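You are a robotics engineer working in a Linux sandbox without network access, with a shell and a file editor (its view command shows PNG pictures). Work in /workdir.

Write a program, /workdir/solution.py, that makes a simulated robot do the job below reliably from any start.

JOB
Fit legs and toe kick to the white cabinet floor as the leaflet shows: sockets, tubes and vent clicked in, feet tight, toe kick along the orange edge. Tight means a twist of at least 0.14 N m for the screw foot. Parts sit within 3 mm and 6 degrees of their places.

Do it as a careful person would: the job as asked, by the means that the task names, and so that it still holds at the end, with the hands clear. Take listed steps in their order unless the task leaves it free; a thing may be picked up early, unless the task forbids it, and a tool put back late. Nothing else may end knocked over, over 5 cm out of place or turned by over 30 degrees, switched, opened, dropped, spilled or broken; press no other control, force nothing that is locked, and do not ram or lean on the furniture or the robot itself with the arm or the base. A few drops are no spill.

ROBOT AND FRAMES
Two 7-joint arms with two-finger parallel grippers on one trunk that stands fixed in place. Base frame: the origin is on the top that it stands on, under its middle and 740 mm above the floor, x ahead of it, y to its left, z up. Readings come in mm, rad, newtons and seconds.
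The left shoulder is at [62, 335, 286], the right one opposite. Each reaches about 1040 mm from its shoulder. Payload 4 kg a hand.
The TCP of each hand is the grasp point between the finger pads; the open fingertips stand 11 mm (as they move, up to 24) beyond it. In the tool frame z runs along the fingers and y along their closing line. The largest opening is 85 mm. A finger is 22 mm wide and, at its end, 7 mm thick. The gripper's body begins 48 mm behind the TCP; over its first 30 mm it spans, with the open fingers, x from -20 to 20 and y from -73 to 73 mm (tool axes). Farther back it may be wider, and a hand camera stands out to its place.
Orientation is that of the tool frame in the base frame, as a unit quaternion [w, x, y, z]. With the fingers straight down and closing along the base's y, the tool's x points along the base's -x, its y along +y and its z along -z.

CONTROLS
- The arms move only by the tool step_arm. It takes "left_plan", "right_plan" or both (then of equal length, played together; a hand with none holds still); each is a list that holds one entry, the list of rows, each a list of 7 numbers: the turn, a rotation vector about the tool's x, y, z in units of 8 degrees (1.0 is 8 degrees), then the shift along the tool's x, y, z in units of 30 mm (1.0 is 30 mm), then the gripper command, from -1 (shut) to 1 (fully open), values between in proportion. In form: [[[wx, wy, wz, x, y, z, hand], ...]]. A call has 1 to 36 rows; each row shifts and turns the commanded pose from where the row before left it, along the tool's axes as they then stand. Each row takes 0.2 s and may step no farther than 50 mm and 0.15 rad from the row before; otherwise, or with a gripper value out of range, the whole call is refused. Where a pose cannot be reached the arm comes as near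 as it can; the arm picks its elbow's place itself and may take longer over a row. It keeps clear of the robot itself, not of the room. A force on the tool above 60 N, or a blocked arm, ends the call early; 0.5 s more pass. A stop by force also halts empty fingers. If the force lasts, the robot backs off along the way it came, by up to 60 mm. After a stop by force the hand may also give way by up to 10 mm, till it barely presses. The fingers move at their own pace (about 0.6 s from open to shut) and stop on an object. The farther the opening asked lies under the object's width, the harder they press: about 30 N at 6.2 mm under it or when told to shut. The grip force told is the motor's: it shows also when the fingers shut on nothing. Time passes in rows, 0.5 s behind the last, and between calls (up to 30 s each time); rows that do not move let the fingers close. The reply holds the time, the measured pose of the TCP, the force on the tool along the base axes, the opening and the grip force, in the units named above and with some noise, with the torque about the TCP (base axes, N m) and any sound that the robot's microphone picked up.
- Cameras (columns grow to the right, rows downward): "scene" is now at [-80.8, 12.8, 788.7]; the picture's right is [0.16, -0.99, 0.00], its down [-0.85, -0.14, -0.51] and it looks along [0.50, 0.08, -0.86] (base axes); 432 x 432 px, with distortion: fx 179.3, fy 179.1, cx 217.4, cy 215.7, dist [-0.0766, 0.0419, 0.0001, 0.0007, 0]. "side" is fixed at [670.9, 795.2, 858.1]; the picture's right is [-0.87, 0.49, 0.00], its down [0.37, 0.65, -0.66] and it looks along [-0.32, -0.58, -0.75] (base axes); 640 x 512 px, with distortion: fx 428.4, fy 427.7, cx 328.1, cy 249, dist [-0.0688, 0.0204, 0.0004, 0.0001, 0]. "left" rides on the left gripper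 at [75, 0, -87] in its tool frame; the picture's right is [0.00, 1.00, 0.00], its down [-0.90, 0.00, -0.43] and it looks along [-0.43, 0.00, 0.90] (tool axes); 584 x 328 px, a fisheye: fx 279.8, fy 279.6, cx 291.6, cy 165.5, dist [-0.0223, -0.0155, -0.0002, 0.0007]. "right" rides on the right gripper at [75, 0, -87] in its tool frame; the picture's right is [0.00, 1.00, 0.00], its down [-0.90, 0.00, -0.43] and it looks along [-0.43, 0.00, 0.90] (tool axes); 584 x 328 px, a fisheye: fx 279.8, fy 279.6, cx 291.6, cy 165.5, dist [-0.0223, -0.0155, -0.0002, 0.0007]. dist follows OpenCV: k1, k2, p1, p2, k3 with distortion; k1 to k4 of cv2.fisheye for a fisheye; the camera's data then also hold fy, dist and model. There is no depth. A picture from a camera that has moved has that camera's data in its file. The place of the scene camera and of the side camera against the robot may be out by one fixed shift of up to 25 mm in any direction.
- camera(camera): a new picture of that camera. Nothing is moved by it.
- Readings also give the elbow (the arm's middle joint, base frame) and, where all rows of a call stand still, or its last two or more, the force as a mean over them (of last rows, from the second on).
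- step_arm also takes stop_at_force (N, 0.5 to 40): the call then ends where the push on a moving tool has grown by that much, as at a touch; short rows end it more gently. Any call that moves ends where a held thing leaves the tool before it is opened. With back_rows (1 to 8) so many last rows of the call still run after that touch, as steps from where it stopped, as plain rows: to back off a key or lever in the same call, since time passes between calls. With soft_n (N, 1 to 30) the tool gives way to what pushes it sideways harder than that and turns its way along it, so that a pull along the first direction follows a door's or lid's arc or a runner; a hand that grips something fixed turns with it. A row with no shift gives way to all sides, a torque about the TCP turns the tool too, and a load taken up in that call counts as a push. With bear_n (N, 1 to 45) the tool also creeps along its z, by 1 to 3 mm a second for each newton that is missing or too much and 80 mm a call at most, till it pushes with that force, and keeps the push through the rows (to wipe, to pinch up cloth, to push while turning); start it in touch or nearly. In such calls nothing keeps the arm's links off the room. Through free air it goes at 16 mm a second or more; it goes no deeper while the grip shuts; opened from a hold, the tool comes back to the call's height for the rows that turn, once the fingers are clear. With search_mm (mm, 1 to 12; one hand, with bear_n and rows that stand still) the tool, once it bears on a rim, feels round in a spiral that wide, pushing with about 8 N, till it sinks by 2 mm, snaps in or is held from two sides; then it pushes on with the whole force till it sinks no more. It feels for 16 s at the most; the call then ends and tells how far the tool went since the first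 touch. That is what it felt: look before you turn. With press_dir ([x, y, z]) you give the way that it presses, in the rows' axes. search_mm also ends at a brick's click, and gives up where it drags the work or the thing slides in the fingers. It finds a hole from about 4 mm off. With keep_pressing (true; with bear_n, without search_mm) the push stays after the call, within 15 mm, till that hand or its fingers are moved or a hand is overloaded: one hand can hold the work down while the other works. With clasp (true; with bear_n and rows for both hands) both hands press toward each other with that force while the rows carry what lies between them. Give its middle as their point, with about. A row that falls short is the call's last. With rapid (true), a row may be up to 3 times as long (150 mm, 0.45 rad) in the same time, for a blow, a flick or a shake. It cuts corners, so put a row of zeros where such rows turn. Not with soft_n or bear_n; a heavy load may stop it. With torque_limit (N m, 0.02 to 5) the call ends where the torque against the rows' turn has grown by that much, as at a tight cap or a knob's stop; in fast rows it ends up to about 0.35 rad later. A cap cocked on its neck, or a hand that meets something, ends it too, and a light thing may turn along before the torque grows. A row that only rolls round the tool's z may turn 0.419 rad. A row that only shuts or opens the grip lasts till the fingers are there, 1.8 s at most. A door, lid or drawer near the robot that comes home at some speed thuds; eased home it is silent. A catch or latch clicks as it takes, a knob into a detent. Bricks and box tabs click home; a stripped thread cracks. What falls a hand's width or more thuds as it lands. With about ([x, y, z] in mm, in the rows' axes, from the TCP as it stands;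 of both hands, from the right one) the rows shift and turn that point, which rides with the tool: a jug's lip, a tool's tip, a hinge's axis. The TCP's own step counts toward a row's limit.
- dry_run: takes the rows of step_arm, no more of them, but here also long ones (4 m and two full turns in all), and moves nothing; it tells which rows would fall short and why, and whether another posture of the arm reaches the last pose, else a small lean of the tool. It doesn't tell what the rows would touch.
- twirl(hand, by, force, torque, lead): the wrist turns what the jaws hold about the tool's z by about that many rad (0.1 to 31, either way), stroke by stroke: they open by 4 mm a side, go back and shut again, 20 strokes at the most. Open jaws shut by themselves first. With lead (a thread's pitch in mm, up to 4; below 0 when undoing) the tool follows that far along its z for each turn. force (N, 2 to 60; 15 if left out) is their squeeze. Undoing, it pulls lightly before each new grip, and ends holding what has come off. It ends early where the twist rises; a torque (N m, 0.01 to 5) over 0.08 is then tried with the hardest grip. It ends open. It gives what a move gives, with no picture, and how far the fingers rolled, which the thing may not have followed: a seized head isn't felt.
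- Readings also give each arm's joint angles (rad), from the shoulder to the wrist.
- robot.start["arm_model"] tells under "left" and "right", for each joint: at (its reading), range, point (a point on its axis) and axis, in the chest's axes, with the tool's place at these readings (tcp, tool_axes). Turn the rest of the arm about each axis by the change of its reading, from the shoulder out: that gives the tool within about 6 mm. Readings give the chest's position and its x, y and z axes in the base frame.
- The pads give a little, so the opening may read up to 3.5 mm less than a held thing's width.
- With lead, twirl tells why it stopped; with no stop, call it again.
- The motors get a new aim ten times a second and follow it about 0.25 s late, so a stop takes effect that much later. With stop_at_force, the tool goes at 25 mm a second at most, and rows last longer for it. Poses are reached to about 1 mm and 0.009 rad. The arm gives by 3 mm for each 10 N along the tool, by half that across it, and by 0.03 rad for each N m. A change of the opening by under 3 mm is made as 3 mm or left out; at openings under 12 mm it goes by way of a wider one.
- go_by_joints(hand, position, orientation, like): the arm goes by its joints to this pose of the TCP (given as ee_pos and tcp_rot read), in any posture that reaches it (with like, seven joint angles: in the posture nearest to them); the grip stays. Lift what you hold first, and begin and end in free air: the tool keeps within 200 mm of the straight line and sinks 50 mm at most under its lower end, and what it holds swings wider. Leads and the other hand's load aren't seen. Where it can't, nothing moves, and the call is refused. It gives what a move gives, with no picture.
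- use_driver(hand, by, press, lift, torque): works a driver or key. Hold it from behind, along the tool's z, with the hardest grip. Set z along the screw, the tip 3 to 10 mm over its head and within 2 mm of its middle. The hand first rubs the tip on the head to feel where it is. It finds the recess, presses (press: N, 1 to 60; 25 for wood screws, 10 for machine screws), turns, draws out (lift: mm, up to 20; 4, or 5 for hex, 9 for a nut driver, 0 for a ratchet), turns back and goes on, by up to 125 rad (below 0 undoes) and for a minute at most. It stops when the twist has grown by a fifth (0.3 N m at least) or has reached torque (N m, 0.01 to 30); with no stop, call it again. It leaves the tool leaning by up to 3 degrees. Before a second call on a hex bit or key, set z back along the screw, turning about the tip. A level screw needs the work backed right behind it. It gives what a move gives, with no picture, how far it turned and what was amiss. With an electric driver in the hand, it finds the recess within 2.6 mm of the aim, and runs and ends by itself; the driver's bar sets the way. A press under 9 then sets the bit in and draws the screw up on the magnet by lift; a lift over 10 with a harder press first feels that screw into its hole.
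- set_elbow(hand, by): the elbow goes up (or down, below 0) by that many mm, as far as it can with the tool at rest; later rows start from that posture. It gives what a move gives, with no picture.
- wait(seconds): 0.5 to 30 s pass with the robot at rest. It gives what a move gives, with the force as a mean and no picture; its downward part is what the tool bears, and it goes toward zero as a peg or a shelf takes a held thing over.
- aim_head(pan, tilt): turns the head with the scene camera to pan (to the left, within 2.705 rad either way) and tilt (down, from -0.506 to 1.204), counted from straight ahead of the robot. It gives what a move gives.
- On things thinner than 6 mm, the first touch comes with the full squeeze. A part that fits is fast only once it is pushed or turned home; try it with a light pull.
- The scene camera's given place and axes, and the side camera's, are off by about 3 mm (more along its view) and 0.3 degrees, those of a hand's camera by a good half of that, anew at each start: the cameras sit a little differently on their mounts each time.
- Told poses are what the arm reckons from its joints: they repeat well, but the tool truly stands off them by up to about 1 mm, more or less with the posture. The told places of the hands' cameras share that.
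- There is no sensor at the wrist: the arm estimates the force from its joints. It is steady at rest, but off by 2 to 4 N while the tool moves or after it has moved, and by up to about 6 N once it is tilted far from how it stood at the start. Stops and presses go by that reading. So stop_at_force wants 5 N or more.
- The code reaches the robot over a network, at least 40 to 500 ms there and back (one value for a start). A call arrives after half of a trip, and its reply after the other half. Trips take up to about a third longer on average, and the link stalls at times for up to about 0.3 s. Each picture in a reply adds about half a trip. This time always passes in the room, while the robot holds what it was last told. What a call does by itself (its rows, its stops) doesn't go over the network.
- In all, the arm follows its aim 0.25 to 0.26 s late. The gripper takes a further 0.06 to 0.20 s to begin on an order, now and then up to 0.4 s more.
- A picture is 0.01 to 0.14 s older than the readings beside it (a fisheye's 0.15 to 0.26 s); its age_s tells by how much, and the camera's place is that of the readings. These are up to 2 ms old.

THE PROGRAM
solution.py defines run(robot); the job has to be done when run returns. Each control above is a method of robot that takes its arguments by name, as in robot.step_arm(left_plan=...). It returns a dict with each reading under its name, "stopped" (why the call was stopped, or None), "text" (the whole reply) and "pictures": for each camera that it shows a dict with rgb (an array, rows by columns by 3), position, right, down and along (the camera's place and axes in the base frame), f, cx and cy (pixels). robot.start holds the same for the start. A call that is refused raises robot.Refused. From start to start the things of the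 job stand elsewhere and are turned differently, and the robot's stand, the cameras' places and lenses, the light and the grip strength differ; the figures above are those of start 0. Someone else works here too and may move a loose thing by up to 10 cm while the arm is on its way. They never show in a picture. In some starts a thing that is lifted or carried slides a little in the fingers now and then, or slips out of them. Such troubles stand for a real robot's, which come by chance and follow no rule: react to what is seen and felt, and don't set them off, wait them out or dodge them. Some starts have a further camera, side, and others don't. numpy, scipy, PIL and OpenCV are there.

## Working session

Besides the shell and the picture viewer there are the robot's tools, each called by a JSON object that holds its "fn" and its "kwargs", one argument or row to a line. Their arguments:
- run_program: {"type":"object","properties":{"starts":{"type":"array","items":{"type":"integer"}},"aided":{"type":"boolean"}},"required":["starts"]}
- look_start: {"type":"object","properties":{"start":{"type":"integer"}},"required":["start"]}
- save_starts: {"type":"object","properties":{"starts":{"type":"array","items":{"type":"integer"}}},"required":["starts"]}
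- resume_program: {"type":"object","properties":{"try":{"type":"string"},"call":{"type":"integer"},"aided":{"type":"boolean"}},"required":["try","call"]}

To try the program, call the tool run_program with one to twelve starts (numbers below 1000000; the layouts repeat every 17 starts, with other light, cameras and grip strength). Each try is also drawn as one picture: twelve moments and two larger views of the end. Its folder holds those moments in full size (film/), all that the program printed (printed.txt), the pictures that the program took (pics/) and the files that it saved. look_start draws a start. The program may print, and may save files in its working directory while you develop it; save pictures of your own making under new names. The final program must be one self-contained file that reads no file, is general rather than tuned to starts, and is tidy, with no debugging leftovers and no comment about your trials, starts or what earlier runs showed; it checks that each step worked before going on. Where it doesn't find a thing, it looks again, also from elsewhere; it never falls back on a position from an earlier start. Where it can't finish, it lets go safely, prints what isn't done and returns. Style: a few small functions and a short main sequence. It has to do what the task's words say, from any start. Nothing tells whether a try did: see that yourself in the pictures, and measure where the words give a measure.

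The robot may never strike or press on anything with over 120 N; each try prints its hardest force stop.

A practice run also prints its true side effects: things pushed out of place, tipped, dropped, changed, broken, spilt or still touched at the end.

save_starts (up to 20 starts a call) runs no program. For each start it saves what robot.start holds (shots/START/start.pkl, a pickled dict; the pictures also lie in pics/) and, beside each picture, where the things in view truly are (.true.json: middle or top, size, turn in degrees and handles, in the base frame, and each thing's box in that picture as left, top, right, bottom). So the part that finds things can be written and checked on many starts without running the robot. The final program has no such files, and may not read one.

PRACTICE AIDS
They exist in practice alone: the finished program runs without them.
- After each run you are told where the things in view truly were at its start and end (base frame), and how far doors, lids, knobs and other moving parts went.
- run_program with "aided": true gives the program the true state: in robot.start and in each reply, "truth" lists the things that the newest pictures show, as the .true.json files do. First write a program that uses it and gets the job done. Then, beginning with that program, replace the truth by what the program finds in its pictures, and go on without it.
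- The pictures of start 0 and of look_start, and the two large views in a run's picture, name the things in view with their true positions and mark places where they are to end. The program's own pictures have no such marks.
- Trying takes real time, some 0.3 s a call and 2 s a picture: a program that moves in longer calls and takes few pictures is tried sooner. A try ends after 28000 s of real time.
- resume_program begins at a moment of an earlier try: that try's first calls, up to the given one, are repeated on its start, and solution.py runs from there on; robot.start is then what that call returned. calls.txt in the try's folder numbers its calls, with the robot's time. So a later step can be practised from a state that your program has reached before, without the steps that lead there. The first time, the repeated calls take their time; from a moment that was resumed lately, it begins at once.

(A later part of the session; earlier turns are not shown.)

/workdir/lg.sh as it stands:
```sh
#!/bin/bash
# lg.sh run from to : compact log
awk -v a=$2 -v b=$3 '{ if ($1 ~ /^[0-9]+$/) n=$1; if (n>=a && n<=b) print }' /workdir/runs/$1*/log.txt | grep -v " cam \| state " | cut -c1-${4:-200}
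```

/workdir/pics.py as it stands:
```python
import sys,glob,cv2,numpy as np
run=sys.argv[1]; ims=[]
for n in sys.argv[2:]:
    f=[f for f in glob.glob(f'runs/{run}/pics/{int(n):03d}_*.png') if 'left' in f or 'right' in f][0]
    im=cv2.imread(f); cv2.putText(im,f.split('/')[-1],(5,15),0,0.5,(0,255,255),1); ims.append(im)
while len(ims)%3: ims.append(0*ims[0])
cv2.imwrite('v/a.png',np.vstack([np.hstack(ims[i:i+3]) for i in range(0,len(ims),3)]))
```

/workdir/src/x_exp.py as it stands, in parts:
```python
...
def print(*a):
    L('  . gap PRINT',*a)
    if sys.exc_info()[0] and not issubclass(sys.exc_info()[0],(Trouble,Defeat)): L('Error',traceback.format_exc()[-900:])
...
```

```bash
cd /workdir; cat src/x_log.py; cat src/b_parts.py
```

```text
# ---- DEV LOGGING
import pickle,time,sys,zlib,base64,traceback
_F=open('log.txt','w'); _N=[0]; _J=[None]; _TR={}
def L(*a): _F.write(" ".join(map(str,a))+"\n"); _F.flush()
def V(a,n=1): return '('+','.join('%.*f'%(n,x) for x in a)+')'
def PD(T): return V(T[:3,3])+V(np.degrees(turn_of(T)))
_KN={'cabinet floor':PANEL,'leg socket':SOCKET,'toe kick clip':CLIP,'leg tube':TUBE,'screw foot':FOOT,'toe kick board':BOARD,'air vent':VENT}
_call=Robot.call
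def _c(s,control,**a):
    _N[0]+=1; t=time.time()
    try: r=getattr(s.controls,control)(**a)
    except s.controls.Refused as e: L(_N[0],control,'REFUSED',e,V(a.get('like',[]),2)); raise Refusal(str(e))
    s.reading={**s.reading,**r}; s.clicks+=any(w in str(r.get('heard')) for w in('snap','click'))
    h=a.get('hand') or a.get('camera') or ('left' if 'left_plan' in a else 'right' if 'right_plan' in a else _J[0].hand); R=s.reading
    ex={k:v for k,v in r.items() if not k.startswith(('left_','right_','chest','head','stopped_','stopped ')) and k not in('text','pictures','time_s','truth') and v is not None and 'joints allow' not in k}
    for k in [k for k in ex if k.startswith('stopp') and k!='stopped']: ex.pop(k)
    if 'stopped' in ex: ex['stopped']=ex['stopped'].replace('the force on the tool changed by as much as was asked','F').split('; the commanded')[0].replace('stopped in ','').replace(' hand)',')')
    o={k:v for k,v in a.items() if k not in('left_plan','right_plan','hand','camera','position','orientation','like','seconds','press_dir')}
    if control=='camera':
        _TR['t']=r.get('truth') or []; _TR['n']=_N[0]; L(_N[0],'cam',h)
        _TR.setdefault('cams',{})[_N[0]]={k:v for k,v in R.items() if k not in('pictures','text','arm_model')}
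    elif control!='wait' or set(ex)-{'stops'}: L(_N[0],'%.0f'%R['time_s'],control[:4],h[0],V(R[h+'_ee_pos']),'F'+V(R[h+'_ft_force'],0),'w%.1f'%R[h+'_width']+(' dq'+V(R[h+'_joint angles']-np.array(a['like']),1) if 'like' in a and abs(R[h+'_joint angles']-np.array(a['like'])).max()>0.15 else ''),' '.join('%s=%s'%(k[:4],v) for k,v in o.items()),' '.join('%s:%s'%(k[:5],v) for k,v in ex.items())[:330])
    return r['stopped']
Robot.call=_c
def truth_near(kind,p):
    c=[(norm(np.array(t['centre'])-p),t) for t in _TR.get('t',[]) if _KN.get(t['name']) is kind]
    if not c: return ''
    d,t=min(c,key=lambda x:x[0]); return ' T%s y%s t%s'%(V(p-t['centre']),t['yaw'],t['tilt']) if d<40 else ''
def desc(t): return '%s%s yaw%.1f up%.2f'%(t.kind.name,V(t.middle),np.degrees(np.arctan2(t.pose[1,0],t.pose[0,0])),t.pose[2,2])+truth_near(t.kind,t.middle)
def wrap(o,n,f):
    g=getattr(o,n) if not isinstance(o,dict) else o[n]
    def w(*a,**k):
        t=time.time(); r=g(*a,**k); m=f(r,*a,**k)
        if m: L('  .',n,m,'[%.0fs]'%(time.time()-t) if time.time()-t>3 else '')
        return r
    setattr(o,n,w) if not isinstance(o,dict) else o.__setitem__(n,w)
G=globals()
wrap(G,'fit_held',lambda r,v,k,tool,hold,sp:'%.2f d%s %s'%(r[1],PD(inv(r[0])@hold),desc(Thing(k,tool@inv(r[0])))))
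wrap(G,'chamfer_evidence',lambda r,*a:'%.1f'%r)
wrap(G,'peg_turn',lambda r,*a:'%.1f'%r)
wrap(G,'fit_resting',lambda r,vs,t,*a:sys._getframe(2).f_code.co_name not in('find','seek_panel','likely_poses') and '%.2f d%s %s'%(r[1],V((r[0]-t.pose)[:3,3]),desc(Thing(PANEL if t.kind.name==PANEL.name else t.kind,r[0]))))
wrap(G,'calibrate',lambda r,vs,p:'%d %s L%s R%s'%(len(vs),PD(r[0]),PD(r[1]['left']),PD(r[1]['right'])))
wrap(Search,'find',lambda r,s,k,*a:k.name+' '+' '.join('%.2f(%d,%d,%d)'%(m,*t.middle[:2],round(10*t.pose[2,2])) for m,t in r[:7]))
wrap(Workplace,'ranked',lambda r,s,f,loss=None:loss and 'gap INSPECT '+' '.join('%.2f(%d,%d,%d,u%.2f)'%(m,*t.middle,t.pose[2,2]) for m,t in r[:1]+[e for e in r if not alike(e[1],r[0][1])][:1])+' '+desc(r[0][1]))
wrap(G,'unseen',lambda r,*a:sys._getframe(2).f_code.co_name=='check_hold' and r[0]>0.1 and 'gap BARE %.2f'%r[0])
wrap(Workplace,'take_stock',lambda r,s,v:'; '.join('%s%s'%(t.kind.name[:4],V(t.middle,0)) for t in s.loose))
wrap(Fitter,'choose',lambda r,s,k:'%.1f %s %s fit=%s w%.0f toolz%s hold%s'%(r.cost,r.hand,desc(r.thing),r.may_fit if r.drag is None else 'DRAG%s'%r.drag,r.width,V((r.thing.pose@r.hold)[:3,2],2),V(r.hold[:3,3],0)))
wrap(Fitter,'destination',lambda r,s:'%s final=%s q%s'%(desc(Thing(s.grasp.thing.kind,r[0])),r[2],V(r[1])))
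_ti=Trouble.__init__
def _t(s,*a): _ti(s,*a); L('  !! TROUBLE',*a)
Trouble.__init__=_t
_KS=[PANEL,SOCKET,CLIP,TUBE,FOOT,BOARD,VENT]
def snapshot(j):
    th=lambda t:(_KS.index(t.kind),t.pose,t.sure,t.belief,t.drags)
    S={k:v for k,v in vars(j).items() if k not in('robot','loose','fitted','grasp','fixed','doubted','examined')}
    S.update(loose=[th(t) for t in j.loose],fitted=[(_KS.index(k),p) for k,p in j.fitted],grasp=j.grasp and tuple(j.grasp._replace(thing=th(j.grasp.thing))),opening=dict(j.robot.opening),start={k:v for k,v in _TR['start'].items() if k!='pictures'},n=_N[0])
    open('state_%d.pk'%_N[0],'wb').write(zlib.compress(pickle.dumps(S))); L('  . state',_N[0])
def restore(robot,blob):
    S=pickle.loads(zlib.decompress(base64.b64decode(blob))); now=robot.start
    if 'corrections' in S:
        M=np.eye(4); M[:3,:3]=Rotation.from_matrix(np.array([[0,1,0],[-0.9034,0,-0.4288],[-0.4288,0,0.9034]]).T).as_matrix(); M=shifted(frame(pitch=-0.09)@M,75.07,0,-87.28)
        S['mounts']={h:M@c for h,c in S.pop('corrections').items()}
    class C:
        start=S.pop('start')
    j=Fitter(C); j.robot.controls=robot; j.robot.reading={**C.start,**now}; j.robot.opening=S.pop('opening'); _N[0]=S.pop('n'); _TR['start']=C.start
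    th=lambda t:Thing(_KS[t[0]],*t[1:])
    vars(j).update(S); j.loose=[th(t) for t in j.loose]; j.fitted=[(_KS[k],p) for k,p in j.fitted]
    if j.grasp: j.grasp=Grasp(*j.grasp); j.grasp=j.grasp._replace(thing=th(j.grasp.thing))
    _J[0]=j; return j
_fi=Fitter.__init__
def _f(s,c): _fi(s,c); _J[0]=s; _TR['start']=c.start
Fitter.__init__=_f
for _n in ('pick','put'):
    def _mk(g):
        def w(s,*a,**k): snapshot(s); return g(s,*a,**k)
        return w
    setattr(Fitter,_n,_mk(getattr(Fitter,_n)))
def finish(): pickle.dump(_TR.get('cams'),open('cams.pk','wb'))

# ---------------------------------------------------------------- the parts

USUAL, RARE, SHAKY = range(3)


@dataclass(eq=False)
class Kind:
    """A sort of part, drawn as it stands when fitted, with z up and its lowest point at z = 0."""
    name: str
    solids: list
    leans: list                                 # (pitch, roll, rarity) of each way that it can rest
    symmetry: int = 1                           # equal looks in a full turn about z; 0 for a round part
    pinches: list = field(default_factory=list)

    @cached_property
    def points(self):
        return np.vstack([solid.skin(5) for solid in self.solids])

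    @cached_property
    def middle(self):
        return (self.points.min(0) + self.points.max(0)) / 2

    @cached_property
    def radius(self):
        return norm(self.points - self.middle, axis=1).max()

    @cached_property
    def rests(self):
        """Its resting poses on the plane z = 0, with its middle over the origin."""
        rests = [frame(pitch=pitch, roll=roll) @ frame(*-self.middle) for pitch, roll, _ in self.leans]
        return [shifted(rest, z=-apply(rest, self.points)[:, 2].min()) for rest in rests]

    def yaws(self, rest, step):
        """The headings that look different in this resting pose."""
        if abs(rest[2, 2]) < 0.99:
            return np.arange(0, 360, step)
        return np.arange(0, 360 / self.symmetry, step) if self.symmetry else [0]

    @cached_property
    def grasps(self):
        """Tool poses in the part's frame, with the width and cost of each; only the part's looks tell them apart."""
        found = []
        for (origin, width, cost), tilt, side in product(self.pinches, range(-180, 180, 15), (0, 180)):
            if not self.symmetry and (side or tilt and abs(origin[2, 1]) > 0.99):
                continue
            solids = finger_solids(width + 1.5) + body_solids(width) + [PALM]
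            for depth in (9, 6.5, 4, 1.5):
                pose = origin @ frame(yaw=side) @ frame(pitch=tilt) @ frame(z=depth - tip_reach(width))
                points = apply(inv(pose), self.points)
                if not any(((points > s.low - [1, 0, 1]) & (points < s.high + [1, 0, 1])).all(1).any() for s in solids):
                    found.append((pose, width, cost + (9 - depth) / 12))
        return tuple(map(np.array, zip(*found)))

    def cast(self, eye, rays):
        """The depth and shade that rays from the eye meet, all in the part's frame."""
        depths = np.array([solid.entry(eye, rays + 1e-9) for solid in self.solids])
        depth = depths.min(0)
        return depth, np.where(depth < np.inf, np.array([solid.shade for solid in self.solids])[depths.argmin(0)], 0)


@dataclass(eq=False)
class Thing:
    kind: Kind
    pose: np.ndarray
    sure: int = 0           # 1 if it was set down here, 2 if it has been looked at from several sides
    belief: float = 0.0     # for the vent: how much speaks for its being the way up that the pose has it
    drags: int = 0

    @property
    def middle(self):
        return apply(self.pose, self.kind.middle[None])[0]

    @property
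    def points(self):
        return apply(self.pose, self.kind.points)


Pinch = namedtuple("Pinch", "pose width cost")      # the pose has its origin between the pads, y along their line


def pinch(z, width, cost=0.0, y=0.0, yaw=0.0, roll=0.0):
    return Pinch(frame(0, y, z, yaw) @ frame(pitch=180) @ frame(roll=roll), width, cost)


SIGNS = list(product((-1, 1), repeat=2))
LEGS = [(59.0 * x, 125.0 * y) for x, y in SIGNS]    # the cabinet floor's x runs from its orange edge to its back
PEGS = [(13.5 * x, 13.5 * y) for x, y in SIGNS]
PANEL_TOP = 18.0
BOARD_LINE = -97.6      # the x of the toe kick's place

PANEL = Kind("cabinet floor", [box((-113, 113), (-180, 180), (0, PANEL_TOP), WHITE)]
             + [Round(3.7, 0, 17, PANEL_TOP + 0.01, HOLLOW, x + a, y + b) for x, y in LEGS for a, b in PEGS],
             [(0, 0, USUAL)], 2)
PANEL_FACE = box((-113, 113), (-180, 180), (PANEL_TOP, PANEL_TOP), WHITE).skin(30)
SOCKET = Kind("socket", [Round(24.9, 0, 11, 19.5, DARK), Round(21.2, 17.3, 19.5, 37, DARK),
                         Round(17.3, 0, 19.5, 36.9, HOLLOW)] + [Round(3.1, 0, 0, 11, DARK, *peg) for peg in PEGS],
              [(0, 0, USUAL), (102, 0, RARE), (53, 0, SHAKY), (180, 0, RARE)], 0,
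              [pinch(30, 42), pinch(15.5, 49, 2)])
CLIP = Kind("clip", [Round(29.3, 25, 0, 13.8, LIGHT), box((28.6, 31.4), (-13, 13), (0, 28), LIGHT),
                     box((31.4, 45.5), (-13, 13), (0, 3.7), LIGHT), box((45.5, 48.3), (-13, 13), (0, 22), LIGHT),
                     box((47.2, 50.4), (-13, 13), (22, 28), LIGHT)],
            [(0, 0, USUAL), (194, 0, RARE), (84.5, 0, RARE), (20, 90, SHAKY), (20, -90, SHAKY)], 1,
            [pinch(9, 58.5, abs(yaw) / 150, yaw=yaw) for yaw in range(-45, 46, 15)])
TUBE = Kind("tube", [Round(15.4, 0, 0, 63, DARK), Round(15.7, 11.5, 63, 75, LIGHT), Round(11.5, 0, 63, 74.9, HOLLOW)],
            [(0, 0, USUAL), (90, 0, USUAL), (180, 0, RARE)], 0,
            [pinch(46, 31), pinch(58, 31, 0.3), pinch(68, 31, 0.8), pinch(30, 31, 0.5), pinch(9, 31, 1.2),
             pinch(37.5, 75, 0.5, roll=90)])
FOOT = Kind("foot", [Round(9.2, 0, 0, 32, DARK), Round(25.3, 0, 32, 42.5, DARK), Round(19.3, 0, 42.5, 43.4, LIGHT)],
            [(0, 0, USUAL), (63, 0, RARE), (90, 0, SHAKY), (180, 0, RARE)], 0,
            [pinch(37.5, 50.5), pinch(14, 18.4, 0.5)])
BOARD = Kind("toe kick", [box((-6, 6), (-175, 175), (0, 50), DARK)]
             + [box((-6, 6), (54.5 * y, 175 * y), (50, 88), DARK) for y in (-1, 1)], [(0, 0, USUAL)], 2,
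             [pinch(38, 12, yaw=90)])
VENT = Kind("vent", [box((-6, 6), (-54.5, 54.5), (0, 38), METAL)]
            + [box((6.5 * x, 9.5 * x), (48 * y, 60.5 * y), (0, 38), METAL) for x, y in SIGNS],
            [(0, 0, USUAL), (90, 0, USUAL), (0, 90, RARE), (180, 0, RARE)], 2,
            [pinch(22, 12, abs(y) / 30, y, 90) for y in (-30, 0, 30)]
            + [pinch(19, 38, 0.3, y, 90, 90) for y in (-30, 0, 30)])

VENT_SLOTS = Kind("vent of which only the slots show", [solid._replace(shade=GROUND) for solid in VENT.solids] + [
    box((-6.01, 6.01), (2 * y, 48 * y), (4.22 * i, 4.22 * (i + 1)), SLOT) for y in (-1, 1) for i in (1, 3, 5, 7)],
    VENT.leans)
VENT_CORE = Kind("vent without its chamfers", VENT.solids[:1] + [
    Box(lip.low + [0, 0, 3.2], lip.high - [0, 0, 3.2], METAL) for lip in VENT.solids[1:]], [])
# The ends of lines on a lip of the vent, and whether there is an edge with (1) or without (-1) a chamfer at its foot.
CHAMFER_LINES = [((8.2, 60.5, 0.3), (7.1, 60.5, 2.2), 1), ((8.3, 55, 0), (8.3, 60, 0), 1),
                 ((6.5, 55, 3.2), (6.5, 60, 3.2), 1),
                 ((6.5, 60.5, 0.3), (6.5, 60.5, 2.2), -1), ((6.5, 55, 0), (6.5, 60, 0), -1)]
```

```bash
cd /workdir; ./lg.sh 036_start309 705 1700 170 | grep  "INSPECT\|choose\|PRINT\|stop=\|w0.0\|w1[0-9]\.\|heard" | grep -v "go_b" | head -90; python3 pics.py 036_start309 557 560 566 569
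```

```text
  . ranked gap INSPECT 0.31(400,-537,10,u0.14) 0.27(400,-537,10,u-0.14) vent(400.4,-537.3,10.5) yaw-89.1 up0.14 
  . gap PRINT Trying again: no way to grasp a vent.
  . ranked gap INSPECT 0.32(518,-514,2,u0.16) 0.27(519,-538,11,u-0.18) vent(518.1,-514.7,2.3) yaw-178.9 up0.16 
  . gap PRINT Trying again: no way to grasp a vent.
  . choose 6.2 right vent(514.8,-508.3,9.5) yaw-0.5 up0.00 fit=False w38 toolz(0.00,0.50,-0.87) hold(-16,-39,19) [4s]
  . ranked gap INSPECT 0.32(518,-533,2,u-0.19) 0.31(518,-535,2,u0.20) vent(518.1,-533.2,3.0) yaw177.6 up-0.19 
  . gap PRINT Trying again: no way to grasp a vent.
  . choose 6.1 right vent(442.7,-494.4,9.5) yaw-0.3 up0.00 fit=DRAG[  0. -50.] w0 toolz(0.00,-0.00,-1.00) hold(-34,0,19) [9s]
887 2684 step r (106.0,-229.6,391.1) F(0,-3,-3) w10.1  
  . fit_resting 0.25 d(1.4,-0.5,-0.0) vent(444.1,-494.8,9.5) yaw0.0 up0.00 
  . ranked gap INSPECT 0.31(400,-423,11,u0.10) 0.15(400,-421,18,u-1.00) vent(400.3,-423.1,11.0) yaw89.4 up0.10 
  . choose 6.6 right vent(400.3,-423.1,11.0) yaw89.4 up0.10 fit=False w38 toolz(-0.50,0.08,-0.86) hold(-18,-41,19) [4s]
914 2762 step r (442.0,-424.9,39.5) F(0,1,2) w48.2 stop=12 stopp:row 15 (right): F
  . gap PRINT Trying again: the fingers did not get hold of the vent.
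  . choose 7.2 right vent(400.9,-423.1,11.0) yaw89.1 up0.10 fit=False w38 toolz(-0.50,0.09,-0.86) hold(-18,-41,19) [4s]
  . ranked gap INSPECT 0.36(517,-508,0,u-0.15) 0.34(517,-503,1,u0.14) vent(517.8,-508.0,0.3) yaw174.9 up-0.15 
  . gap PRINT Trying again: no way to grasp a vent.
  . ranked gap INSPECT 0.34(518,-535,1,u0.16) 0.31(517,-508,0,u-0.18) vent(518.2,-535.4,1.6) yaw173.3 up0.16 
  . gap PRINT Trying again: no way to grasp a vent.
  . ranked gap INSPECT 0.29(518,-535,2,u-0.18) 0.29(518,-535,2,u0.18) vent(518.1,-535.5,2.4) yaw174.5 up-0.18 
  . ranked gap INSPECT 0.25(518,-471,3,u-0.20) 0.25(518,-471,3,u0.20) vent(518.2,-471.5,3.5) yaw-179.9 up-0.20 
  . ranked gap INSPECT 0.29(400,-537,10,u0.10) 0.14(399,-545,24,u-0.99) vent(400.5,-537.0,10.9) yaw-85.7 up0.10 
  . ranked gap INSPECT 0.28(400,-537,10,u0.13) 0.28(400,-537,10,u-0.13) vent(400.5,-537.1,10.6) yaw-89.2 up0.13 
  . ranked gap INSPECT 0.21(440,-494,9,u0.00) 0.15(458,-503,18,u-1.00) vent(440.9,-494.2,9.5) yaw0.0 up0.00 
  . ranked gap INSPECT 0.22(518,-535,2,u-0.20) 0.22(518,-535,2,u0.20) vent(518.2,-536.0,2.7) yaw177.2 up-0.20 
  . ranked gap INSPECT 0.31(518,-539,1,u-0.15) 0.30(517,-539,0,u0.15) vent(518.2,-539.3,1.5) yaw172.0 up-0.15 
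  . gap PRINT Trying again: no way to grasp a vent.
  . ranked gap INSPECT 0.34(517,-472,1,u-0.16) 0.31(518,-510,2,u0.16) vent(517.9,-472.4,1.6) yaw168.1 up-0.16 
  . gap PRINT Trying again: no way to grasp a vent.
  . ranked gap INSPECT 0.22(273,239,9,u0.00) 0.21(253,200,9,u0.00) vent(273.2,239.7,9.5) yaw-107.2 up0.00 
  . ranked gap INSPECT 0.33(510,167,25,u0.97) 0.33(510,167,25,u-0.97) vent(510.8,167.1,25.2) yaw0.4 up0.97 
  . choose 1.1 right vent(510.8,167.1,25.2) yaw0.4 up0.97 fit=DRAG[-70.  10.] w0 toolz(0.00,-0.00,-1.00) hold(-8,9,72) [11s]
1333 4002 step r (180.0,-603.6,340.0) F(-0,-0,-0) w10.4  
1338 4025 step r (510.4,167.1,70.9) F(-2,-0,-1) w10.4 stop=6 
1339 4026 step r (510.4,167.3,71.5) F(-2,-0,-1) w10.4  
1340 4028 step r (511.5,167.2,141.0) F(-0,-2,-2) w10.4  
  . choose 1.1 right vent(510.8,167.1,25.2) yaw0.4 up0.97 fit=DRAG[-70.  10.] w0 toolz(0.00,-0.00,-1.00) hold(-8,9,72) [10s]
1343 4042 step r (511.5,166.9,140.9) F(-1,-2,-2) w10.4  
  . ranked gap INSPECT 0.31(496,47,12,u0.12) 0.31(496,47,12,u-0.12) vent(496.1,47.3,12.5) yaw176.1 up0.12 
  . choose 6.9 left vent(496.1,47.3,12.5) yaw176.1 up0.12 fit=DRAG[-70.  30.] w0 toolz(0.00,-0.00,-1.00) hold(-36,-0,23) [9s]
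1370 4114 step l (489.7,38.2,102.6) F(2,1,2) w10.4  
  . ranked gap INSPECT 0.44(523,120,21,u-0.99) 0.38(523,121,20,u0.99) vent(523.0,120.9,21.1) yaw-179.6 up-0.99 
  . gap PRINT Trying again: no way to grasp a vent.
  . ranked gap INSPECT 0.37(455,-465,24,u0.97) 0.37(455,-465,24,u-0.97) vent(455.4,-465.2,24.4) yaw0.0 up0.97 
  . gap PRINT Trying again: no way to grasp a vent.
  . ranked gap INSPECT 0.29(250,262,9,u0.00) 0.28(270,250,60,u0.00) vent(250.3,262.3,9.5) yaw-18.3 up0.00 
  . ranked gap INSPECT 0.14(384,412,18,u1.00) 0.14(385,412,18,u-1.00) vent(384.4,412.8,19.0) yaw90.2 up1.00 
  . ranked gap INSPECT 0.32(517,-539,0,u0.16) 0.30(517,-507,1,u0.15) vent(517.8,-539.8,-0.4) yaw176.7 up0.16 
  . gap PRINT Trying again: no way to grasp a vent.
  . ranked gap INSPECT 0.33(517,-483,0,u0.16) 0.33(517,-484,0,u-0.16) vent(517.6,-483.7,1.0) yaw-179.1 up0.16 
  . gap PRINT Trying again: no way to grasp a vent.
  . gap PRINT Not finished: a vent could not be fitted. Not fitted: vent x1.Traceback (most recent call last):
  File "/workdir/pics.py", line 4, in <module>
    f=[f for f in glob.glob(f'runs/{run}/pics/{int(n):03d}_*.png') if 'left' in f or 'right' in f][0]
      ~~~~~~~~~~~~~~~~~~~~~~~~~~~~~~~~~~~~~~~~~~~~~~~~~~~~~~~~~~~~~~~~~~~~~~~~~~~~~~~~~~~~~~~~~~~~^^^
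IndexError: list index out of range
```

View /workdir/runs/036_start309/film.png

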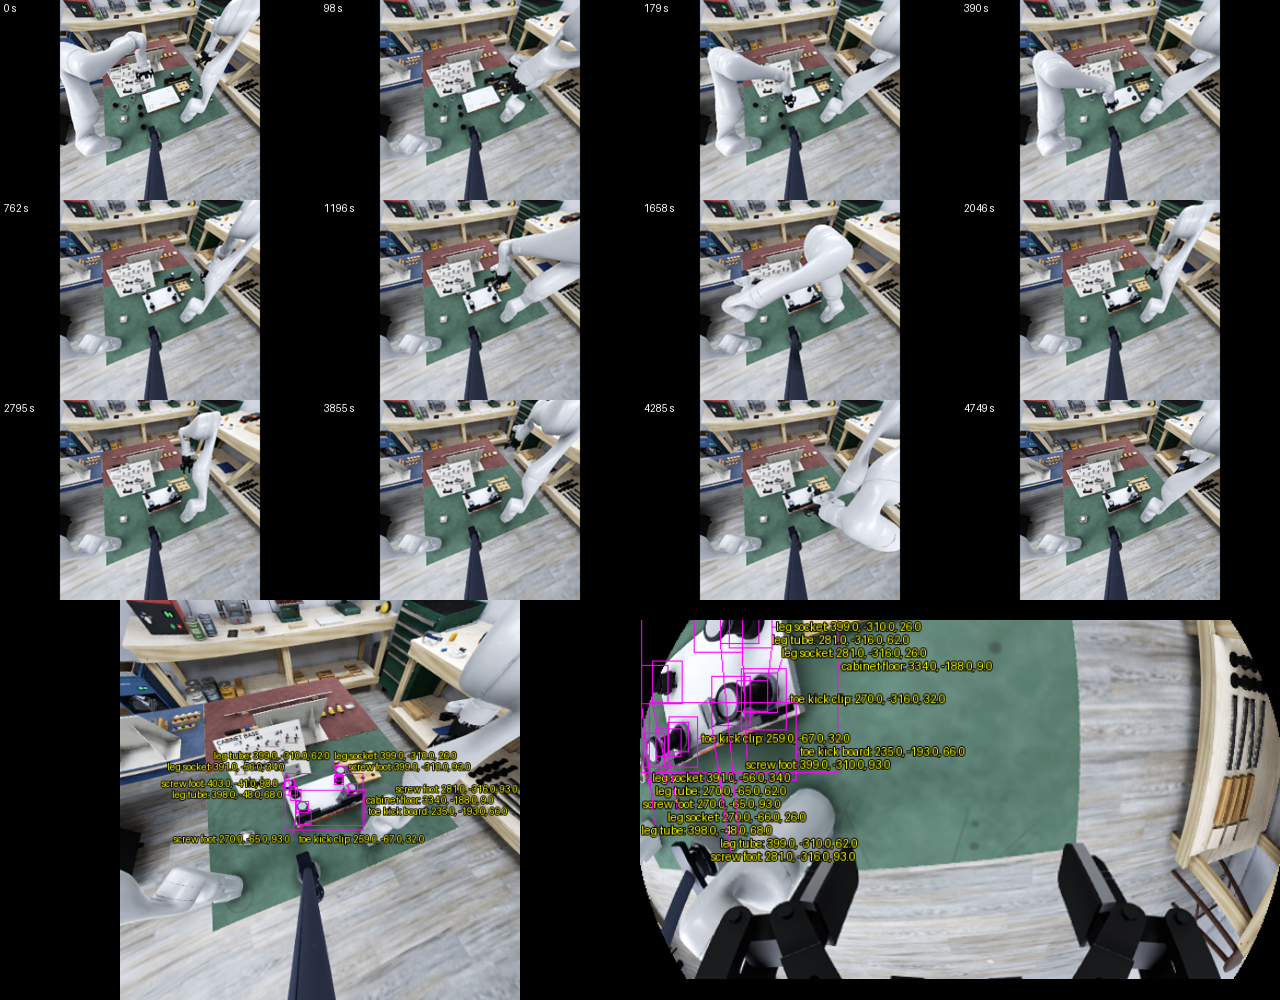

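```bash
cd /workdir; ./lg.sh 036_start309 1300 1400 190 | grep -v "find vent"; grep -n "heard\|stopp" runs/036_start309/log.txt | tail -15 | cut -c1-220; ls runs/036_start309/pics | sed -n '1p;$p'; ls runs/036_start309/pics | wc -l
```

```text
1300 3870 go_b r (183.7,-173.1,349.2) F(-1,-3,-3) w85.3  
1301 go_by_joints REFUSED it found no way there; nothing moved (2.44,-0.37,-0.01,2.03,0.38,1.93,-2.40)
  !! TROUBLE it found no way there; nothing moved
1302 3872 go_b r (127.3,-197.0,363.0) F(-0,-2,-1) w85.3  
1303 go_by_joints REFUSED it found no way there; nothing moved (2.44,-0.37,-0.01,2.03,0.38,1.93,-2.40)
  !! TROUBLE it found no way there; nothing moved
1304 3874 go_b r (111.4,-214.5,375.3) F(1,-2,-2) w85.3  
1305 go_by_joints REFUSED it found no way there; nothing moved (2.44,-0.37,-0.01,2.03,0.38,1.93,-2.40)
  !! TROUBLE it found no way there; nothing moved
1306 3875 step r (105.9,-230.6,390.9) F(0,-3,-4) w85.3  
1309 3903 go_b r (234.3,-286.6,358.9) F(-2,-0,-0) w85.3  
1310 3908 go_b r (179.7,-604.0,340.1) F(-0,-0,-0) w85.3 dq(0.2,-0.0,0.2,0.0,0.0,0.0,-0.0)  
1311 3910 step l (180.4,603.8,339.6) F(2,-0,2) w85.3  
1312 3915 go_b l (268.9,198.1,102.7) F(2,-0,3) w85.3  
1315 3927 go_b l (266.9,197.2,102.6) F(0,1,2) w85.3  
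1318 3934 go_b l (267.0,222.6,102.7) F(2,0,2) w85.3  
  . ranked gap INSPECT 0.22(273,239,9,u0.00) 0.21(253,200,9,u0.00) vent(273.2,239.7,9.5) yaw-107.2 up0.00 
1321 3953 step l (267.0,222.6,102.6) F(2,1,2) w85.3  
1322 3954 go_b l (266.3,223.0,152.8) F(0,1,3) w85.3  
1323 3961 go_b l (468.3,171.4,111.7) F(2,1,2) w85.3  
1326 3969 go_b l (498.6,179.9,121.3) F(2,1,2) w85.3  
1329 3976 go_b l (498.8,163.1,121.8) F(1,-0,3) w85.3  
  . ranked gap INSPECT 0.33(510,167,25,u0.97) 0.33(510,167,25,u-0.97) vent(510.8,167.1,25.2) yaw0.4 up0.97 
  . choose 1.1 right vent(510.8,167.1,25.2) yaw0.4 up0.97 fit=DRAG[-70.  10.] w0 toolz(0.00,-0.00,-1.00) hold(-8,9,72) [11s]
1332 4000 go_b l (180.2,603.4,339.8) F(2,1,1) w85.3 dq(0.2,-0.0,0.2,0.0,0.0,-0.0,-0.0)  
1333 4002 step r (180.0,-603.6,340.0) F(-0,-0,-0) w10.4  
1334 4012 go_b r (520.5,-107.8,311.8) F(-1,-1,-0) w10.4  
1335 4017 go_b r (510.6,167.7,149.5) F(-1,-2,-1) w10.4  
  . fit_resting 0.23 d(3.3,1.8,0.0) vent(513.7,168.6,25.2) yaw-5.8 up0.97 
1338 4025 step r (510.4,167.1,70.9) F(-2,-0,-1) w10.4 stop=6 
1339 4026 step r (510.4,167.3,71.5) F(-2,-0,-1) w10.4  
1340 4028 step r (511.5,167.2,141.0) F(-0,-2,-2) w10.4  
  . gap after toe kick(235.7,-191.8,65.7) yaw2.5 up1.00 T(0.7,1.2,-0.3) y-87.0 t0
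  . choose 1.1 right vent(510.8,167.1,25.2) yaw0.4 up0.97 fit=DRAG[-70.  10.] w0 toolz(0.00,-0.00,-1.00) hold(-8,9,72) [10s]
1343 4042 step r (511.5,166.9,140.9) F(-1,-2,-2) w10.4  
1344 4043 go_b r (510.7,167.4,149.4) F(-0,-1,-2) w10.4  
  . fit_resting 0.27 d(5.3,3.3,0.0) vent(515.6,170.1,25.2) yaw-7.5 up0.97 
1347 4047 go_b r (521.9,97.7,226.0) F(-1,1,-1) w10.4  
1350 4051 go_b r (517.9,215.0,225.9) F(-0,-0,-0) w10.4  
1353 4057 go_b r (517.2,215.6,276.4) F(1,0,-2) w10.4  
1354 4061 go_b r (588.8,-380.5,400.8) F(1,-0,-2) w10.4  
1355 4064 go_b r (179.7,-603.3,449.5) F(-1,-0,-1) w10.4  
1356 4066 go_b r (180.4,-603.7,339.2) F(-1,-1,-3) w10.4  
1357 4067 step l (180.3,603.7,339.7) F(2,1,1) w85.3  
1358 4070 go_b l (459.9,446.2,257.3) F(2,0,2) w85.3  
1359 4073 go_b l (492.6,58.0,152.6) F(2,1,2) w85.3  
1360 4075 go_b l (492.6,58.2,103.0) F(2,0,2) w85.3  
1363 4078 go_b l (492.7,58.4,152.8) F(2,0,3) w85.3  
1364 4087 go_b l (490.1,55.3,103.0) F(2,2,2) w85.3  
1367 4094 go_b l (489.7,38.3,102.7) F(2,1,2) w85.3  
  . ranked gap INSPECT 0.31(496,47,12,u0.12) 0.31(496,47,12,u-0.12) vent(496.1,47.3,12.5) yaw176.1 up0.12 
  . choose 6.9 left vent(496.1,47.3,12.5) yaw176.1 up0.12 fit=DRAG[-70.  30.] w0 toolz(0.00,-0.00,-1.00) hold(-36,-0,23) [9s]
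1370 4114 step l (489.7,38.2,102.6) F(2,1,2) w10.4  
1371 4115 go_b l (489.8,37.2,153.2) F(0,2,2) w10.4  
1372 4128 go_b l (495.8,47.1,118.9) F(2,0,3) w10.4  
  . fit_resting 0.15 d(0.1,-0.4,-0.0) vent(496.2,47.4,12.5) yaw174.8 up0.12 
1375 4131 go_b l (496.2,47.4,168.9) F(2,-0,1) w10.4  
1376 4134 go_b l (510.4,-7.8,226.4) F(2,1,1) w10.4  
1379 4138 go_b l (509.6,111.9,226.0) F(2,2,2) w10.4  
1382 4145 step l (509.7,112.1,225.8) F(2,2,2) w85.3  
1383 4149 go_b l (501.7,125.1,172.3) F(3,0,1) w85.3  
1384 4151 go_b l (501.3,125.2,121.1) F(1,0,2) w85.3  
1387 4160 go_b l (504.2,133.6,171.3) F(2,-1,2) w85.3  
1388 4162 go_b l (504.3,133.4,121.4) F(2,1,2) w85.3  
1391 4165 go_b l (505.3,134.2,172.6) F(1,-1,1) w85.3  
1392 4170 go_b l (504.6,116.6,121.7) F(1,-0,2) w85.3  
  . ranked gap INSPECT 0.44(523,120,21,u-0.99) 0.38(523,121,20,u0.99) vent(523.0,120.9,21.1) yaw-179.6 up-0.99 
  !! TROUBLE no way to grasp a vent
  . gap PRINT Trying again: no way to grasp a vent.
1395 4185 step l (504.0,117.2,136.5) F(1,-1,2) w85.3  
1396 4189 go_b l (193.2,-177.2,234.7) F(2,1,2) w85.3  
  . fit_resting 0.44 d(-0.1,-1.1,0.0) cabinet floor(334.5,-187.9,9.0) yaw2.7 up1.00 T(0.5,0.1,0.0) y-87.0 t0 
  . fit_resting 0.44 d(-0.1,-1.2,0.0) cabinet floor(334.5,-187.9,9.0) yaw2.7 up1.00 T(0.5,0.1,0.0) y-87.0 t0 
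  . fit_resting 0.43 d(0.1,0.1,0.0) cabinet floor(334.6,-187.8,9.0) yaw2.6 up1.00 T(0.6,0.2,0.0) y-87.0 t0 
  . measure_board gap measured (-99.2,-0.2,21.7)  clip(-70.6,-124.5,32.0) y0 t0  clip(-68.6,124.8,32.0) y0 t0 board(-99.1,0.2,66.0) y0 t0 [7s]
1399 4197 go_b l (555.0,170.6,356.4) F(2,1,2) w85.3  
279:202 499 step r (402.8,-310.4,83.7) F(-5,-1,20) w31.3 bear=22 heard:snap
309:224 556 step r (384.3,-48.9,77.4) F(-6,-4,22) w31.0 bear=22 heard:snap
339:246 621 step r (266.0,-54.4,76.8) F(-4,-4,22) w31.0 bear=22 heard:snap
398:293 737 step r (287.6,-327.5,80.8) F(5,-1,20) w31.0 bear=22 heard:snap
426:311 777 step r (403.0,-310.7,129.0) F(-1,-1,1) w50.4 stop=9 stopp:row 15 (right): F
429:314 872 twir r (401.2,-311.0,123.3) F(-1,-0,0) w74.2 by=24 forc=20 torq=0.22 lead=3.0 stopp:the twist at the wrist rose to the torque asked for finge:2.513 strok:3
459:334 914 step r (388.6,-62.3,129.2) F(0,1,0) w50.0 stop=9 stopp:row 16 (right): F
462:337 1018 twir r (387.3,-61.6,123.2) F(1,0,1) w74.2 by=24 forc=20 torq=0.22 lead=3.0 stopp:the twist at the wrist rose to the torque asked for finge:4.276 strok:4
491:356 1060 step r (271.6,-65.4,129.1) F(-0,-0,2) w49.7 stop=9 stopp:row 15 (right): F
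494:359 1156 twir r (268.3,-66.5,121.9) F(-0,0,-1) w73.1 by=24 forc=20 torq=0.22 lead=3.0 stopp:the twist at the wrist rose to the torque asked for finge:2.513 strok:3
525:380 1207 step r (281.9,-317.5,131.5) F(-1,-1,1) w49.7 stop=9 stopp:row 15 (right): F
528:383 1300 twir r (281.2,-317.4,125.2) F(0,-1,-0) w73.1 by=24 forc=20 torq=0.22 lead=3.0 stopp:the twist at the wrist rose to the torque asked for finge:2.496 strok:3
592:428 1410 step l (483.9,-10.5,62.3) F(0,0,3) w10.1 stop=6 stopp:row 27 (left): F
656:481 1562 step l (318.1,-253.1,57.7) F(1,2,2) w10.1 stop=6 stopp:row 27 (left): F
1098:914 2762 step r (442.0,-424.9,39.5) F(0,1,2) w48.2 stop=12 stopp:row 15 (right): F
000_left.json
999_right.png
798
```

```bash
cd /workdir; ls runs/036_start309/pics | grep -c true; ls runs/036_start309/pics | head -20; ./lg.sh 036_start309 395 515 190 | grep -v "go_b" | cut -c1-190 | head -110
```

```text
0
000_left.json
000_left.png
000_right.json
000_right.png
000_scene.json
000_scene.png
000_side.json
000_side.png
007_left.json
007_left.png
011_left.json
011_left.png
015_left.json
015_left.png
019_left.json
019_left.png
023_left.json
023_left.png
027_left.json
027_left.png
  . fit_held 0.89 d(-1.1,-0.1,3.6)(0.0,0.1,-0.0) toe kick(515.6,-470.8,118.9) yaw0.2 up1.00 T(0.6,-0.8,-1.1) y-90.0 t0 
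  . fit_held 0.91 d(-1.3,-0.1,5.0)(0.0,0.6,-0.0) toe kick(515.6,-471.1,117.6) yaw0.2 up1.00 T(0.6,-1.1,-2.4) y-90.0 t0 
  . destination toe kick(235.6,-194.6,65.7) yaw3.1 up1.00 final=True q(0.9,0.2,-0.1,2.3,0.2,0.9,-2.6) 
  . fit_held 0.89 d(-0.4,-0.0,1.4)(0.0,0.2,-0.0) toe kick(235.2,-194.8,134.2) yaw3.4 up1.00 T(0.2,-0.8,-2.8) y-87.0 t0 
  . fit_held 0.88 d(-0.4,-0.0,2.0)(0.0,0.4,-0.0) toe kick(235.2,-194.9,133.7) yaw3.4 up1.00 T(0.2,-0.9,-3.3) y-87.0 t0 
  . fit_resting 0.67 d(-1.0,0.4,-0.0) cabinet floor(332.7,-188.8,9.0) yaw2.9 up1.00 T(-0.3,1.2,0.0) y-87.0 t0 
  . fit_resting 0.67 d(-1.0,0.4,0.0) cabinet floor(332.7,-188.8,9.0) yaw2.9 up1.00 T(-0.3,1.2,0.0) y-87.0 t0 
  . hover toe kick(235.2,-194.8,134.2) yaw3.4 up1.00 T(0.2,-0.8,-2.8) y-87.0 t0
402 1336 step r (234.4,-188.5,107.2) F(-0,-0,-2) w11.9 stop=9 
403 1339 step r (234.2,-189.2,77.6) F(-0,-1,-0) w11.9 stop=9 
  . gap slip_on (0.1,-0.3,-2.1) clicks 0
404 1341 step r (234.4,-188.9,77.7) F(-0,-1,2) w22.3  
405 1343 step r (234.1,-188.4,147.8) F(-1,-0,0) w22.3  
  . gap after toe kick(234.6,-193.8,65.7) yaw2.9 up1.00 T(0.6,-0.8,-0.3) y-87.0 t0
  . fit_resting 0.49 d(0.1,-0.5,0.0) cabinet floor(332.8,-189.3,9.0) yaw2.9 up1.00 T(-0.2,0.7,0.0) y-87.0 t0 
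  . fit_resting 0.49 d(0.1,-0.5,0.0) cabinet floor(332.8,-189.3,9.0) yaw2.9 up1.00 T(-0.2,0.7,0.0) y-87.0 t0 
  . fit_resting 0.45 d(0.5,0.1,0.0) cabinet floor(333.3,-189.3,9.0) yaw2.8 up1.00 T(0.3,0.7,0.0) y-87.0 t0 
  . measure_board gap measured (-99.0,1.5,21.7)  clip(-70.6,-124.5,32.0) y0 t0  clip(-69.6,124.8,32.0) y0 t0 board(-99.0,2.2,66.0) y0 t0 [8s]
412 1361 step r (234.5,-189.4,76.2) F(-1,0,1) w22.3 stop=10 
413 1363 step r (234.5,-189.2,76.3) F(-1,-0,1) w11.9  
414 1364 step r (235.0,-190.2,76.4) F(-2,0,1) w11.9 stop=12 
415 1366 step r (235.0,-190.2,76.4) F(-1,0,1) w22.3  
416 1368 step r (235.8,-190.4,146.7) F(-1,-2,-0) w22.3  
  . gap after toe kick(235.8,-194.0,65.7) yaw2.8 up1.00 T(0.8,0.0,-0.3) y-87.0 t0
  . fit_resting 0.52 d(-0.4,0.3,0.0) cabinet floor(332.9,-188.9,9.0) yaw2.7 up1.00 T(-0.1,1.1,0.0) y-87.0 t0 
  . fit_resting 0.53 d(-0.4,0.3,0.0) cabinet floor(332.9,-188.9,9.0) yaw2.7 up1.00 T(-0.1,1.1,0.0) y-87.0 t0 
  . fit_resting 0.46 d(0.6,0.3,0.0) cabinet floor(333.5,-188.7,9.0) yaw2.7 up1.00 T(0.5,1.3,0.0) y-87.0 t0 
  . measure_board gap measured (-98.5,-0.3,21.7)  clip(-70.6,-124.5,32.0) y0 t0  clip(-69.6,124.8,32.0) y0 t0 board(-98.1,1.1,66.0) y0 t0 [8s]
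  . choose 0.4 left vent(486.7,-10.4,19.0) yaw-2.6 up1.00 fit=DRAG[-20.  20.] w0 toolz(0.00,-0.00,-1.00) hold(0,0,62) [10s]
423 1396 step l (180.3,603.4,340.1) F(2,1,2) w10.1  
  . fit_resting 0.70 d(-2.3,-1.0,-0.0) vent(484.3,-11.4,19.0) yaw-1.7 up1.00 
428 1410 step l (483.9,-10.5,62.3) F(0,0,3) w10.1 stop=6 stopp:row 27 (left): F
429 1415 step l (466.2,7.0,62.2) F(4,-2,6) w10.1 bear=7 
430 1416 step l (466.2,7.1,62.2) F(4,-2,6) w10.1  
431 1418 step l (463.1,9.8,127.8) F(2,-0,0) w10.1  
  . gap after toe kick(235.1,-193.6,65.7) yaw2.7 up1.00 T(0.1,0.4,-0.3) y-87.0 t0
  . choose 0.2 left vent(464.3,8.6,19.0) yaw-1.7 up1.00 fit=True w12 toolz(-0.01,-0.26,-0.97) hold(0,4,36) 
434 1421 step l (463.1,9.7,127.3) F(2,-0,0) w22.0  
  . fit_resting 0.61 d(3.1,1.6,-0.0) vent(467.4,10.2,19.0) yaw-1.7 up1.00 
438 1431 step l (467.7,14.4,36.6) F(1,2,1) w22.0 stop=12 
439 1432 step l (467.6,14.4,36.8) F(2,2,1) w11.9  
440 1435 step l (467.2,14.0,105.9) F(2,1,-1) w11.9  
  . fit_held 0.44 d(-4.9,0.1,1.4)(0.0,-0.4,-0.0) vent(467.2,14.3,85.9) yaw-1.8 up1.00 
  . fit_held 0.68 d(4.0,0.1,6.7)(0.0,4.2,-0.0) vent(466.9,2.9,83.5) yaw-1.8 up1.00 
  . chamfer_evidence 0.1 
  . destination vent(235.1,-193.6,90.7) yaw2.7 up1.00 final=True q(1.2,0.5,0.0,1.6,-0.1,0.7,0.4) 
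  . gap INJECT vent at (-1.0,110.3)
447 1450 step l (290.8,-78.7,216.7) F(1,0,-0) w11.9 stop=10 
448 1452 step l (290.5,-78.9,216.6) F(1,1,0) w25.9  
449 1453 step l (290.5,-78.9,216.5) F(1,1,0) w0.0  
  !! TROUBLE the vent has slipped out
  . gap PRINT Trying again: the vent has slipped out.
  . find vent 1.27(326,-250,0) 0.85(305,-194,0) 0.71(319,-225,10) 0.67(347,-261,10) 0.60(319,-225,-10) 0.57(347,-261,-10) 0.49(240,-20,0) [3s]
458 1477 step r (180.5,-603.5,339.3) F(0,1,-1) w85.3  
  . find vent 0.68(320,-229,0) 0.40(310,-222,0) 
  . ranked gap INSPECT 0.86(318,-252,27,u0.00) 0.63(314,-238,27,u0.00) vent(318.4,-252.5,27.5) yaw15.2 up0.00 
  . fit_resting 0.52 d(-1.2,-1.5,0.0) cabinet floor(332.3,-190.1,9.0) yaw2.8 up1.00 T(-0.7,-0.1,0.0) y-87.0 t0 
  . fit_resting 0.51 d(-1.2,-1.5,0.0) cabinet floor(332.2,-190.2,9.0) yaw2.8 up1.00 T(-0.8,-0.2,0.0) y-87.0 t0 
  . fit_resting 0.51 d(0.7,0.3,0.0) cabinet floor(332.9,-189.9,9.0) yaw2.6 up1.00 T(-0.1,0.1,0.0) y-87.0 t0 
  . measure_board gap measured (-99.5,-0.3,21.7)  clip(-70.6,-124.5,32.0) y0 t0  clip(-69.6,124.8,32.0) y0 t0 board(-99.1,1.2,66.0) y0 t0 [33s]
  . choose 6.4 left vent(318.4,-252.5,27.5) yaw15.2 up0.00 fit=DRAG[20. 20.] w0 toolz(0.00,0.00,-1.00) hold(-34,0,19) [9s]
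477 1551 step l (282.0,-190.9,234.8) F(2,1,2) w10.1  
  . fit_resting 0.97 d(-1.0,-0.9,0.0) vent(317.4,-253.4,27.5) yaw15.1 up0.00 
481 1562 step l (318.1,-253.1,57.7) F(1,2,2) w10.1 stop=6 stopp:row 27 (left): F
482 1567 step l (337.3,-235.5,57.7) F(0,0,9) w10.1 bear=7 
483 1568 step l (337.3,-235.5,57.7) F(-0,0,9) w10.1  
484 1570 step l (337.5,-232.7,122.2) F(3,-0,2) w10.1  
  . gap after toe kick(233.5,-194.7,65.7) yaw2.6 up1.00 T(-0.5,-0.7,-0.3) y-87.0 t0
  . choose 6.2 left vent(337.4,-233.4,27.5) yaw15.1 up0.00 fit=False w38 toolz(0.07,-0.25,-0.97) hold(-18,35,19) [5s]
487 1576 step l (337.5,-232.8,122.2) F(3,0,1) w47.9  
  . fit_resting 0.95 d(-0.7,-1.7,0.0) vent(336.9,-235.6,27.5) yaw13.6 up0.00 
491 1585 step l (329.4,-202.5,44.8) F(3,1,1) w47.9 stop=12 
492 1587 step l (329.4,-202.5,45.1) F(3,1,1) w38.2  
493 1590 step l (329.2,-202.7,115.1) F(1,-0,0) w38.2  
  . fit_held 0.61 d(0.7,0.4,-0.4)(-0.0,-0.4,0.0) vent(336.8,-236.2,97.4) yaw99.8 up0.00 
  . fit_held 0.59 d(0.9,0.4,-0.4)(-0.0,-0.7,0.0) vent(336.9,-236.2,97.4) yaw101.6 up0.00 
  . chamfer_evidence -1.2 
  . destination vent(332.9,-189.9,27.5) yaw71.9 up0.00 final=False q(0.9,1.0,0.0,0.9,-0.2,1.4,2.3) [5s]
  . fit_held 0.72 d(0.1,-0.1,0.1)(-0.0,-0.3,-0.0) vent(332.5,-189.7,97.4) yaw-31.3 up-0.00 
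  . fit_held 0.72 d(0.2,-0.1,0.1)(0.0,-0.4,-0.0) vent(332.4,-189.8,97.3) yaw-22.8 up-0.00 
  . chamfer_evidence -0.2 
499 1607 step l (368.3,-190.0,58.9) F(2,2,1) w38.2 stop=8 
500 1610 step l (367.4,-189.8,45.4) F(1,2,4) w38.2 stop=6 
501 1611 step l (367.4,-189.6,44.3) F(1,2,2) w47.9  
502 1613 step l (367.0,-190.7,114.6) F(2,2,1) w47.9  
  . gap after toe kick(233.5,-194.7,65.7) yaw2.6 up1.00 T(-0.5,-0.7,-0.3) y-87.0 t0
  . choose 6.1 right vent(332.9,-189.9,27.5) yaw71.9 up0.00 fit=False w38 toolz(-0.50,0.00,-0.87) hold(-16,-39,19) [5s]
508 1629 step r (179.8,-603.9,340.2) F(0,-1,-1) w48.2  
  . fit_resting 0.96 d(1.1,1.1,0.0) vent(334.2,-188.8,27.5) yaw71.3 up0.00 
513 1640 step r (373.7,-189.6,43.7) F(0,1,2) w48.2 stop=12 
514 1642 step r (373.6,-189.6,43.8) F(0,1,2) w38.2  
515 1645 step r (372.7,-190.2,112.8) F(1,0,0) w38.2  
```

```bash
cd /workdir; cat pics.py; grep " cam " runs/036_start309/log.txt | awk '{print $1}' | tr '\n' ' ' | cut -c1-1200; ls runs/036_start309/pics | grep png | sed -n '100,130p' | tr '\n' ' '
```

```text
import sys,glob,cv2,numpy as np
run=sys.argv[1]; ims=[]
for n in sys.argv[2:]:
    f=[f for f in glob.glob(f'runs/{run}/pics/{int(n):03d}_*.png') if 'left' in f or 'right' in f][0]
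    im=cv2.imread(f); cv2.putText(im,f.split('/')[-1],(5,15),0,0.5,(0,255,255),1); ims.append(im)
while len(ims)%3: ims.append(0*ims[0])
cv2.imwrite('v/a.png',np.vstack([np.hstack(ims[i:i+3]) for i in range(0,len(ims),3)]))
6 9 12 15 18 21 25 28 31 34 37 40 44 47 52 55 59 64 67 75 79 84 87 95 100 105 109 119 123 128 131 134 142 146 151 155 161 163 167 172 176 182 184 191 196 199 206 211 216 221 228 234 239 243 250 257 262 267 273 279 284 290 297 301 306 309 318 323 328 332 341 346 351 354 363 369 374 378 387 391 396 401 407 410 418 421 427 433 437 442 446 452 455 462 466 470 476 480 486 490 495 498 504 512 517 521 527 533 540 545 551 557 560 566 569 572 577 582 587 592 595 599 603 606 609 613 616 619 623 626 629 632 635 639 646 649 652 657 660 663 666 669 672 675 678 682 685 688 691 694 704 710 713 716 721 724 727 730 733 736 739 743 746 749 752 755 758 764 767 770 775 778 781 784 788 791 794 798 801 804 807 810 814 820 824 827 831 834 837 840 845 848 851 854 857 860 864 867 870 873 876 886 891 894 897 901 904 908 913 918 922 927 930 933 937 940 943 946 950 953 956 959 962 965 969 972 975 978 981 984 990 993 996 999 1003 1006 1009 1013 1016 1019 1023 1026 1029 1032 1035 1039 1046 1049 1052 1057 1061 1064 1069 1072 1075 1080 1083 1086 1089 1092 1095 1099 1102 1105 1108 1111 1121 1127 1130 1133 1137 1140 1143 1148 1151 1154 1158 1161 1164 1167 1170 1173 1177 1180 1183 1186 1189 1192 1198 1201 1204 1207 
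1253_right.png 1256_right.png 1259_right.png 1262_right.png 1268_right.png 1271_right.png 1274_right.png 1277_right.png 1281_left.png 1284_left.png 1287_left.png 1292_left.png 1295_left.png 1298_left.png 1302_right.png 1305_right.png 1308_right.png 130_left.png 1311_right.png 1314_right.png 1318_right.png 1324_right.png 1327_right.png 1330_right.png 1333_right.png 1338_left.png 1341_left.png 1344_left.png 1347_left.png 1350_left.png 1353_left.png 
```

```bash
cd /workdir; cat > picn.py <<'E'
import sys,glob,subprocess,re
run=sys.argv[1]
cams=[int(l.split()[0]) for l in open(f'runs/{run}/log.txt') if ' cam ' in l]
fs=sorted({int(f.split('/')[-1].split('_')[0]) for f in glob.glob(f'runs/{run}/pics/*.png')}-{0})
m=dict(zip(cams,fs)); print(len(cams),len(fs))
subprocess.run(['python3','pics.py',run]+[str(m[int(a)]) for a in sys.argv[2:]])
E
python3 picn.py 036_start309 421 476 551 557 560 657 660 837 1398
```

```text
395 395
```

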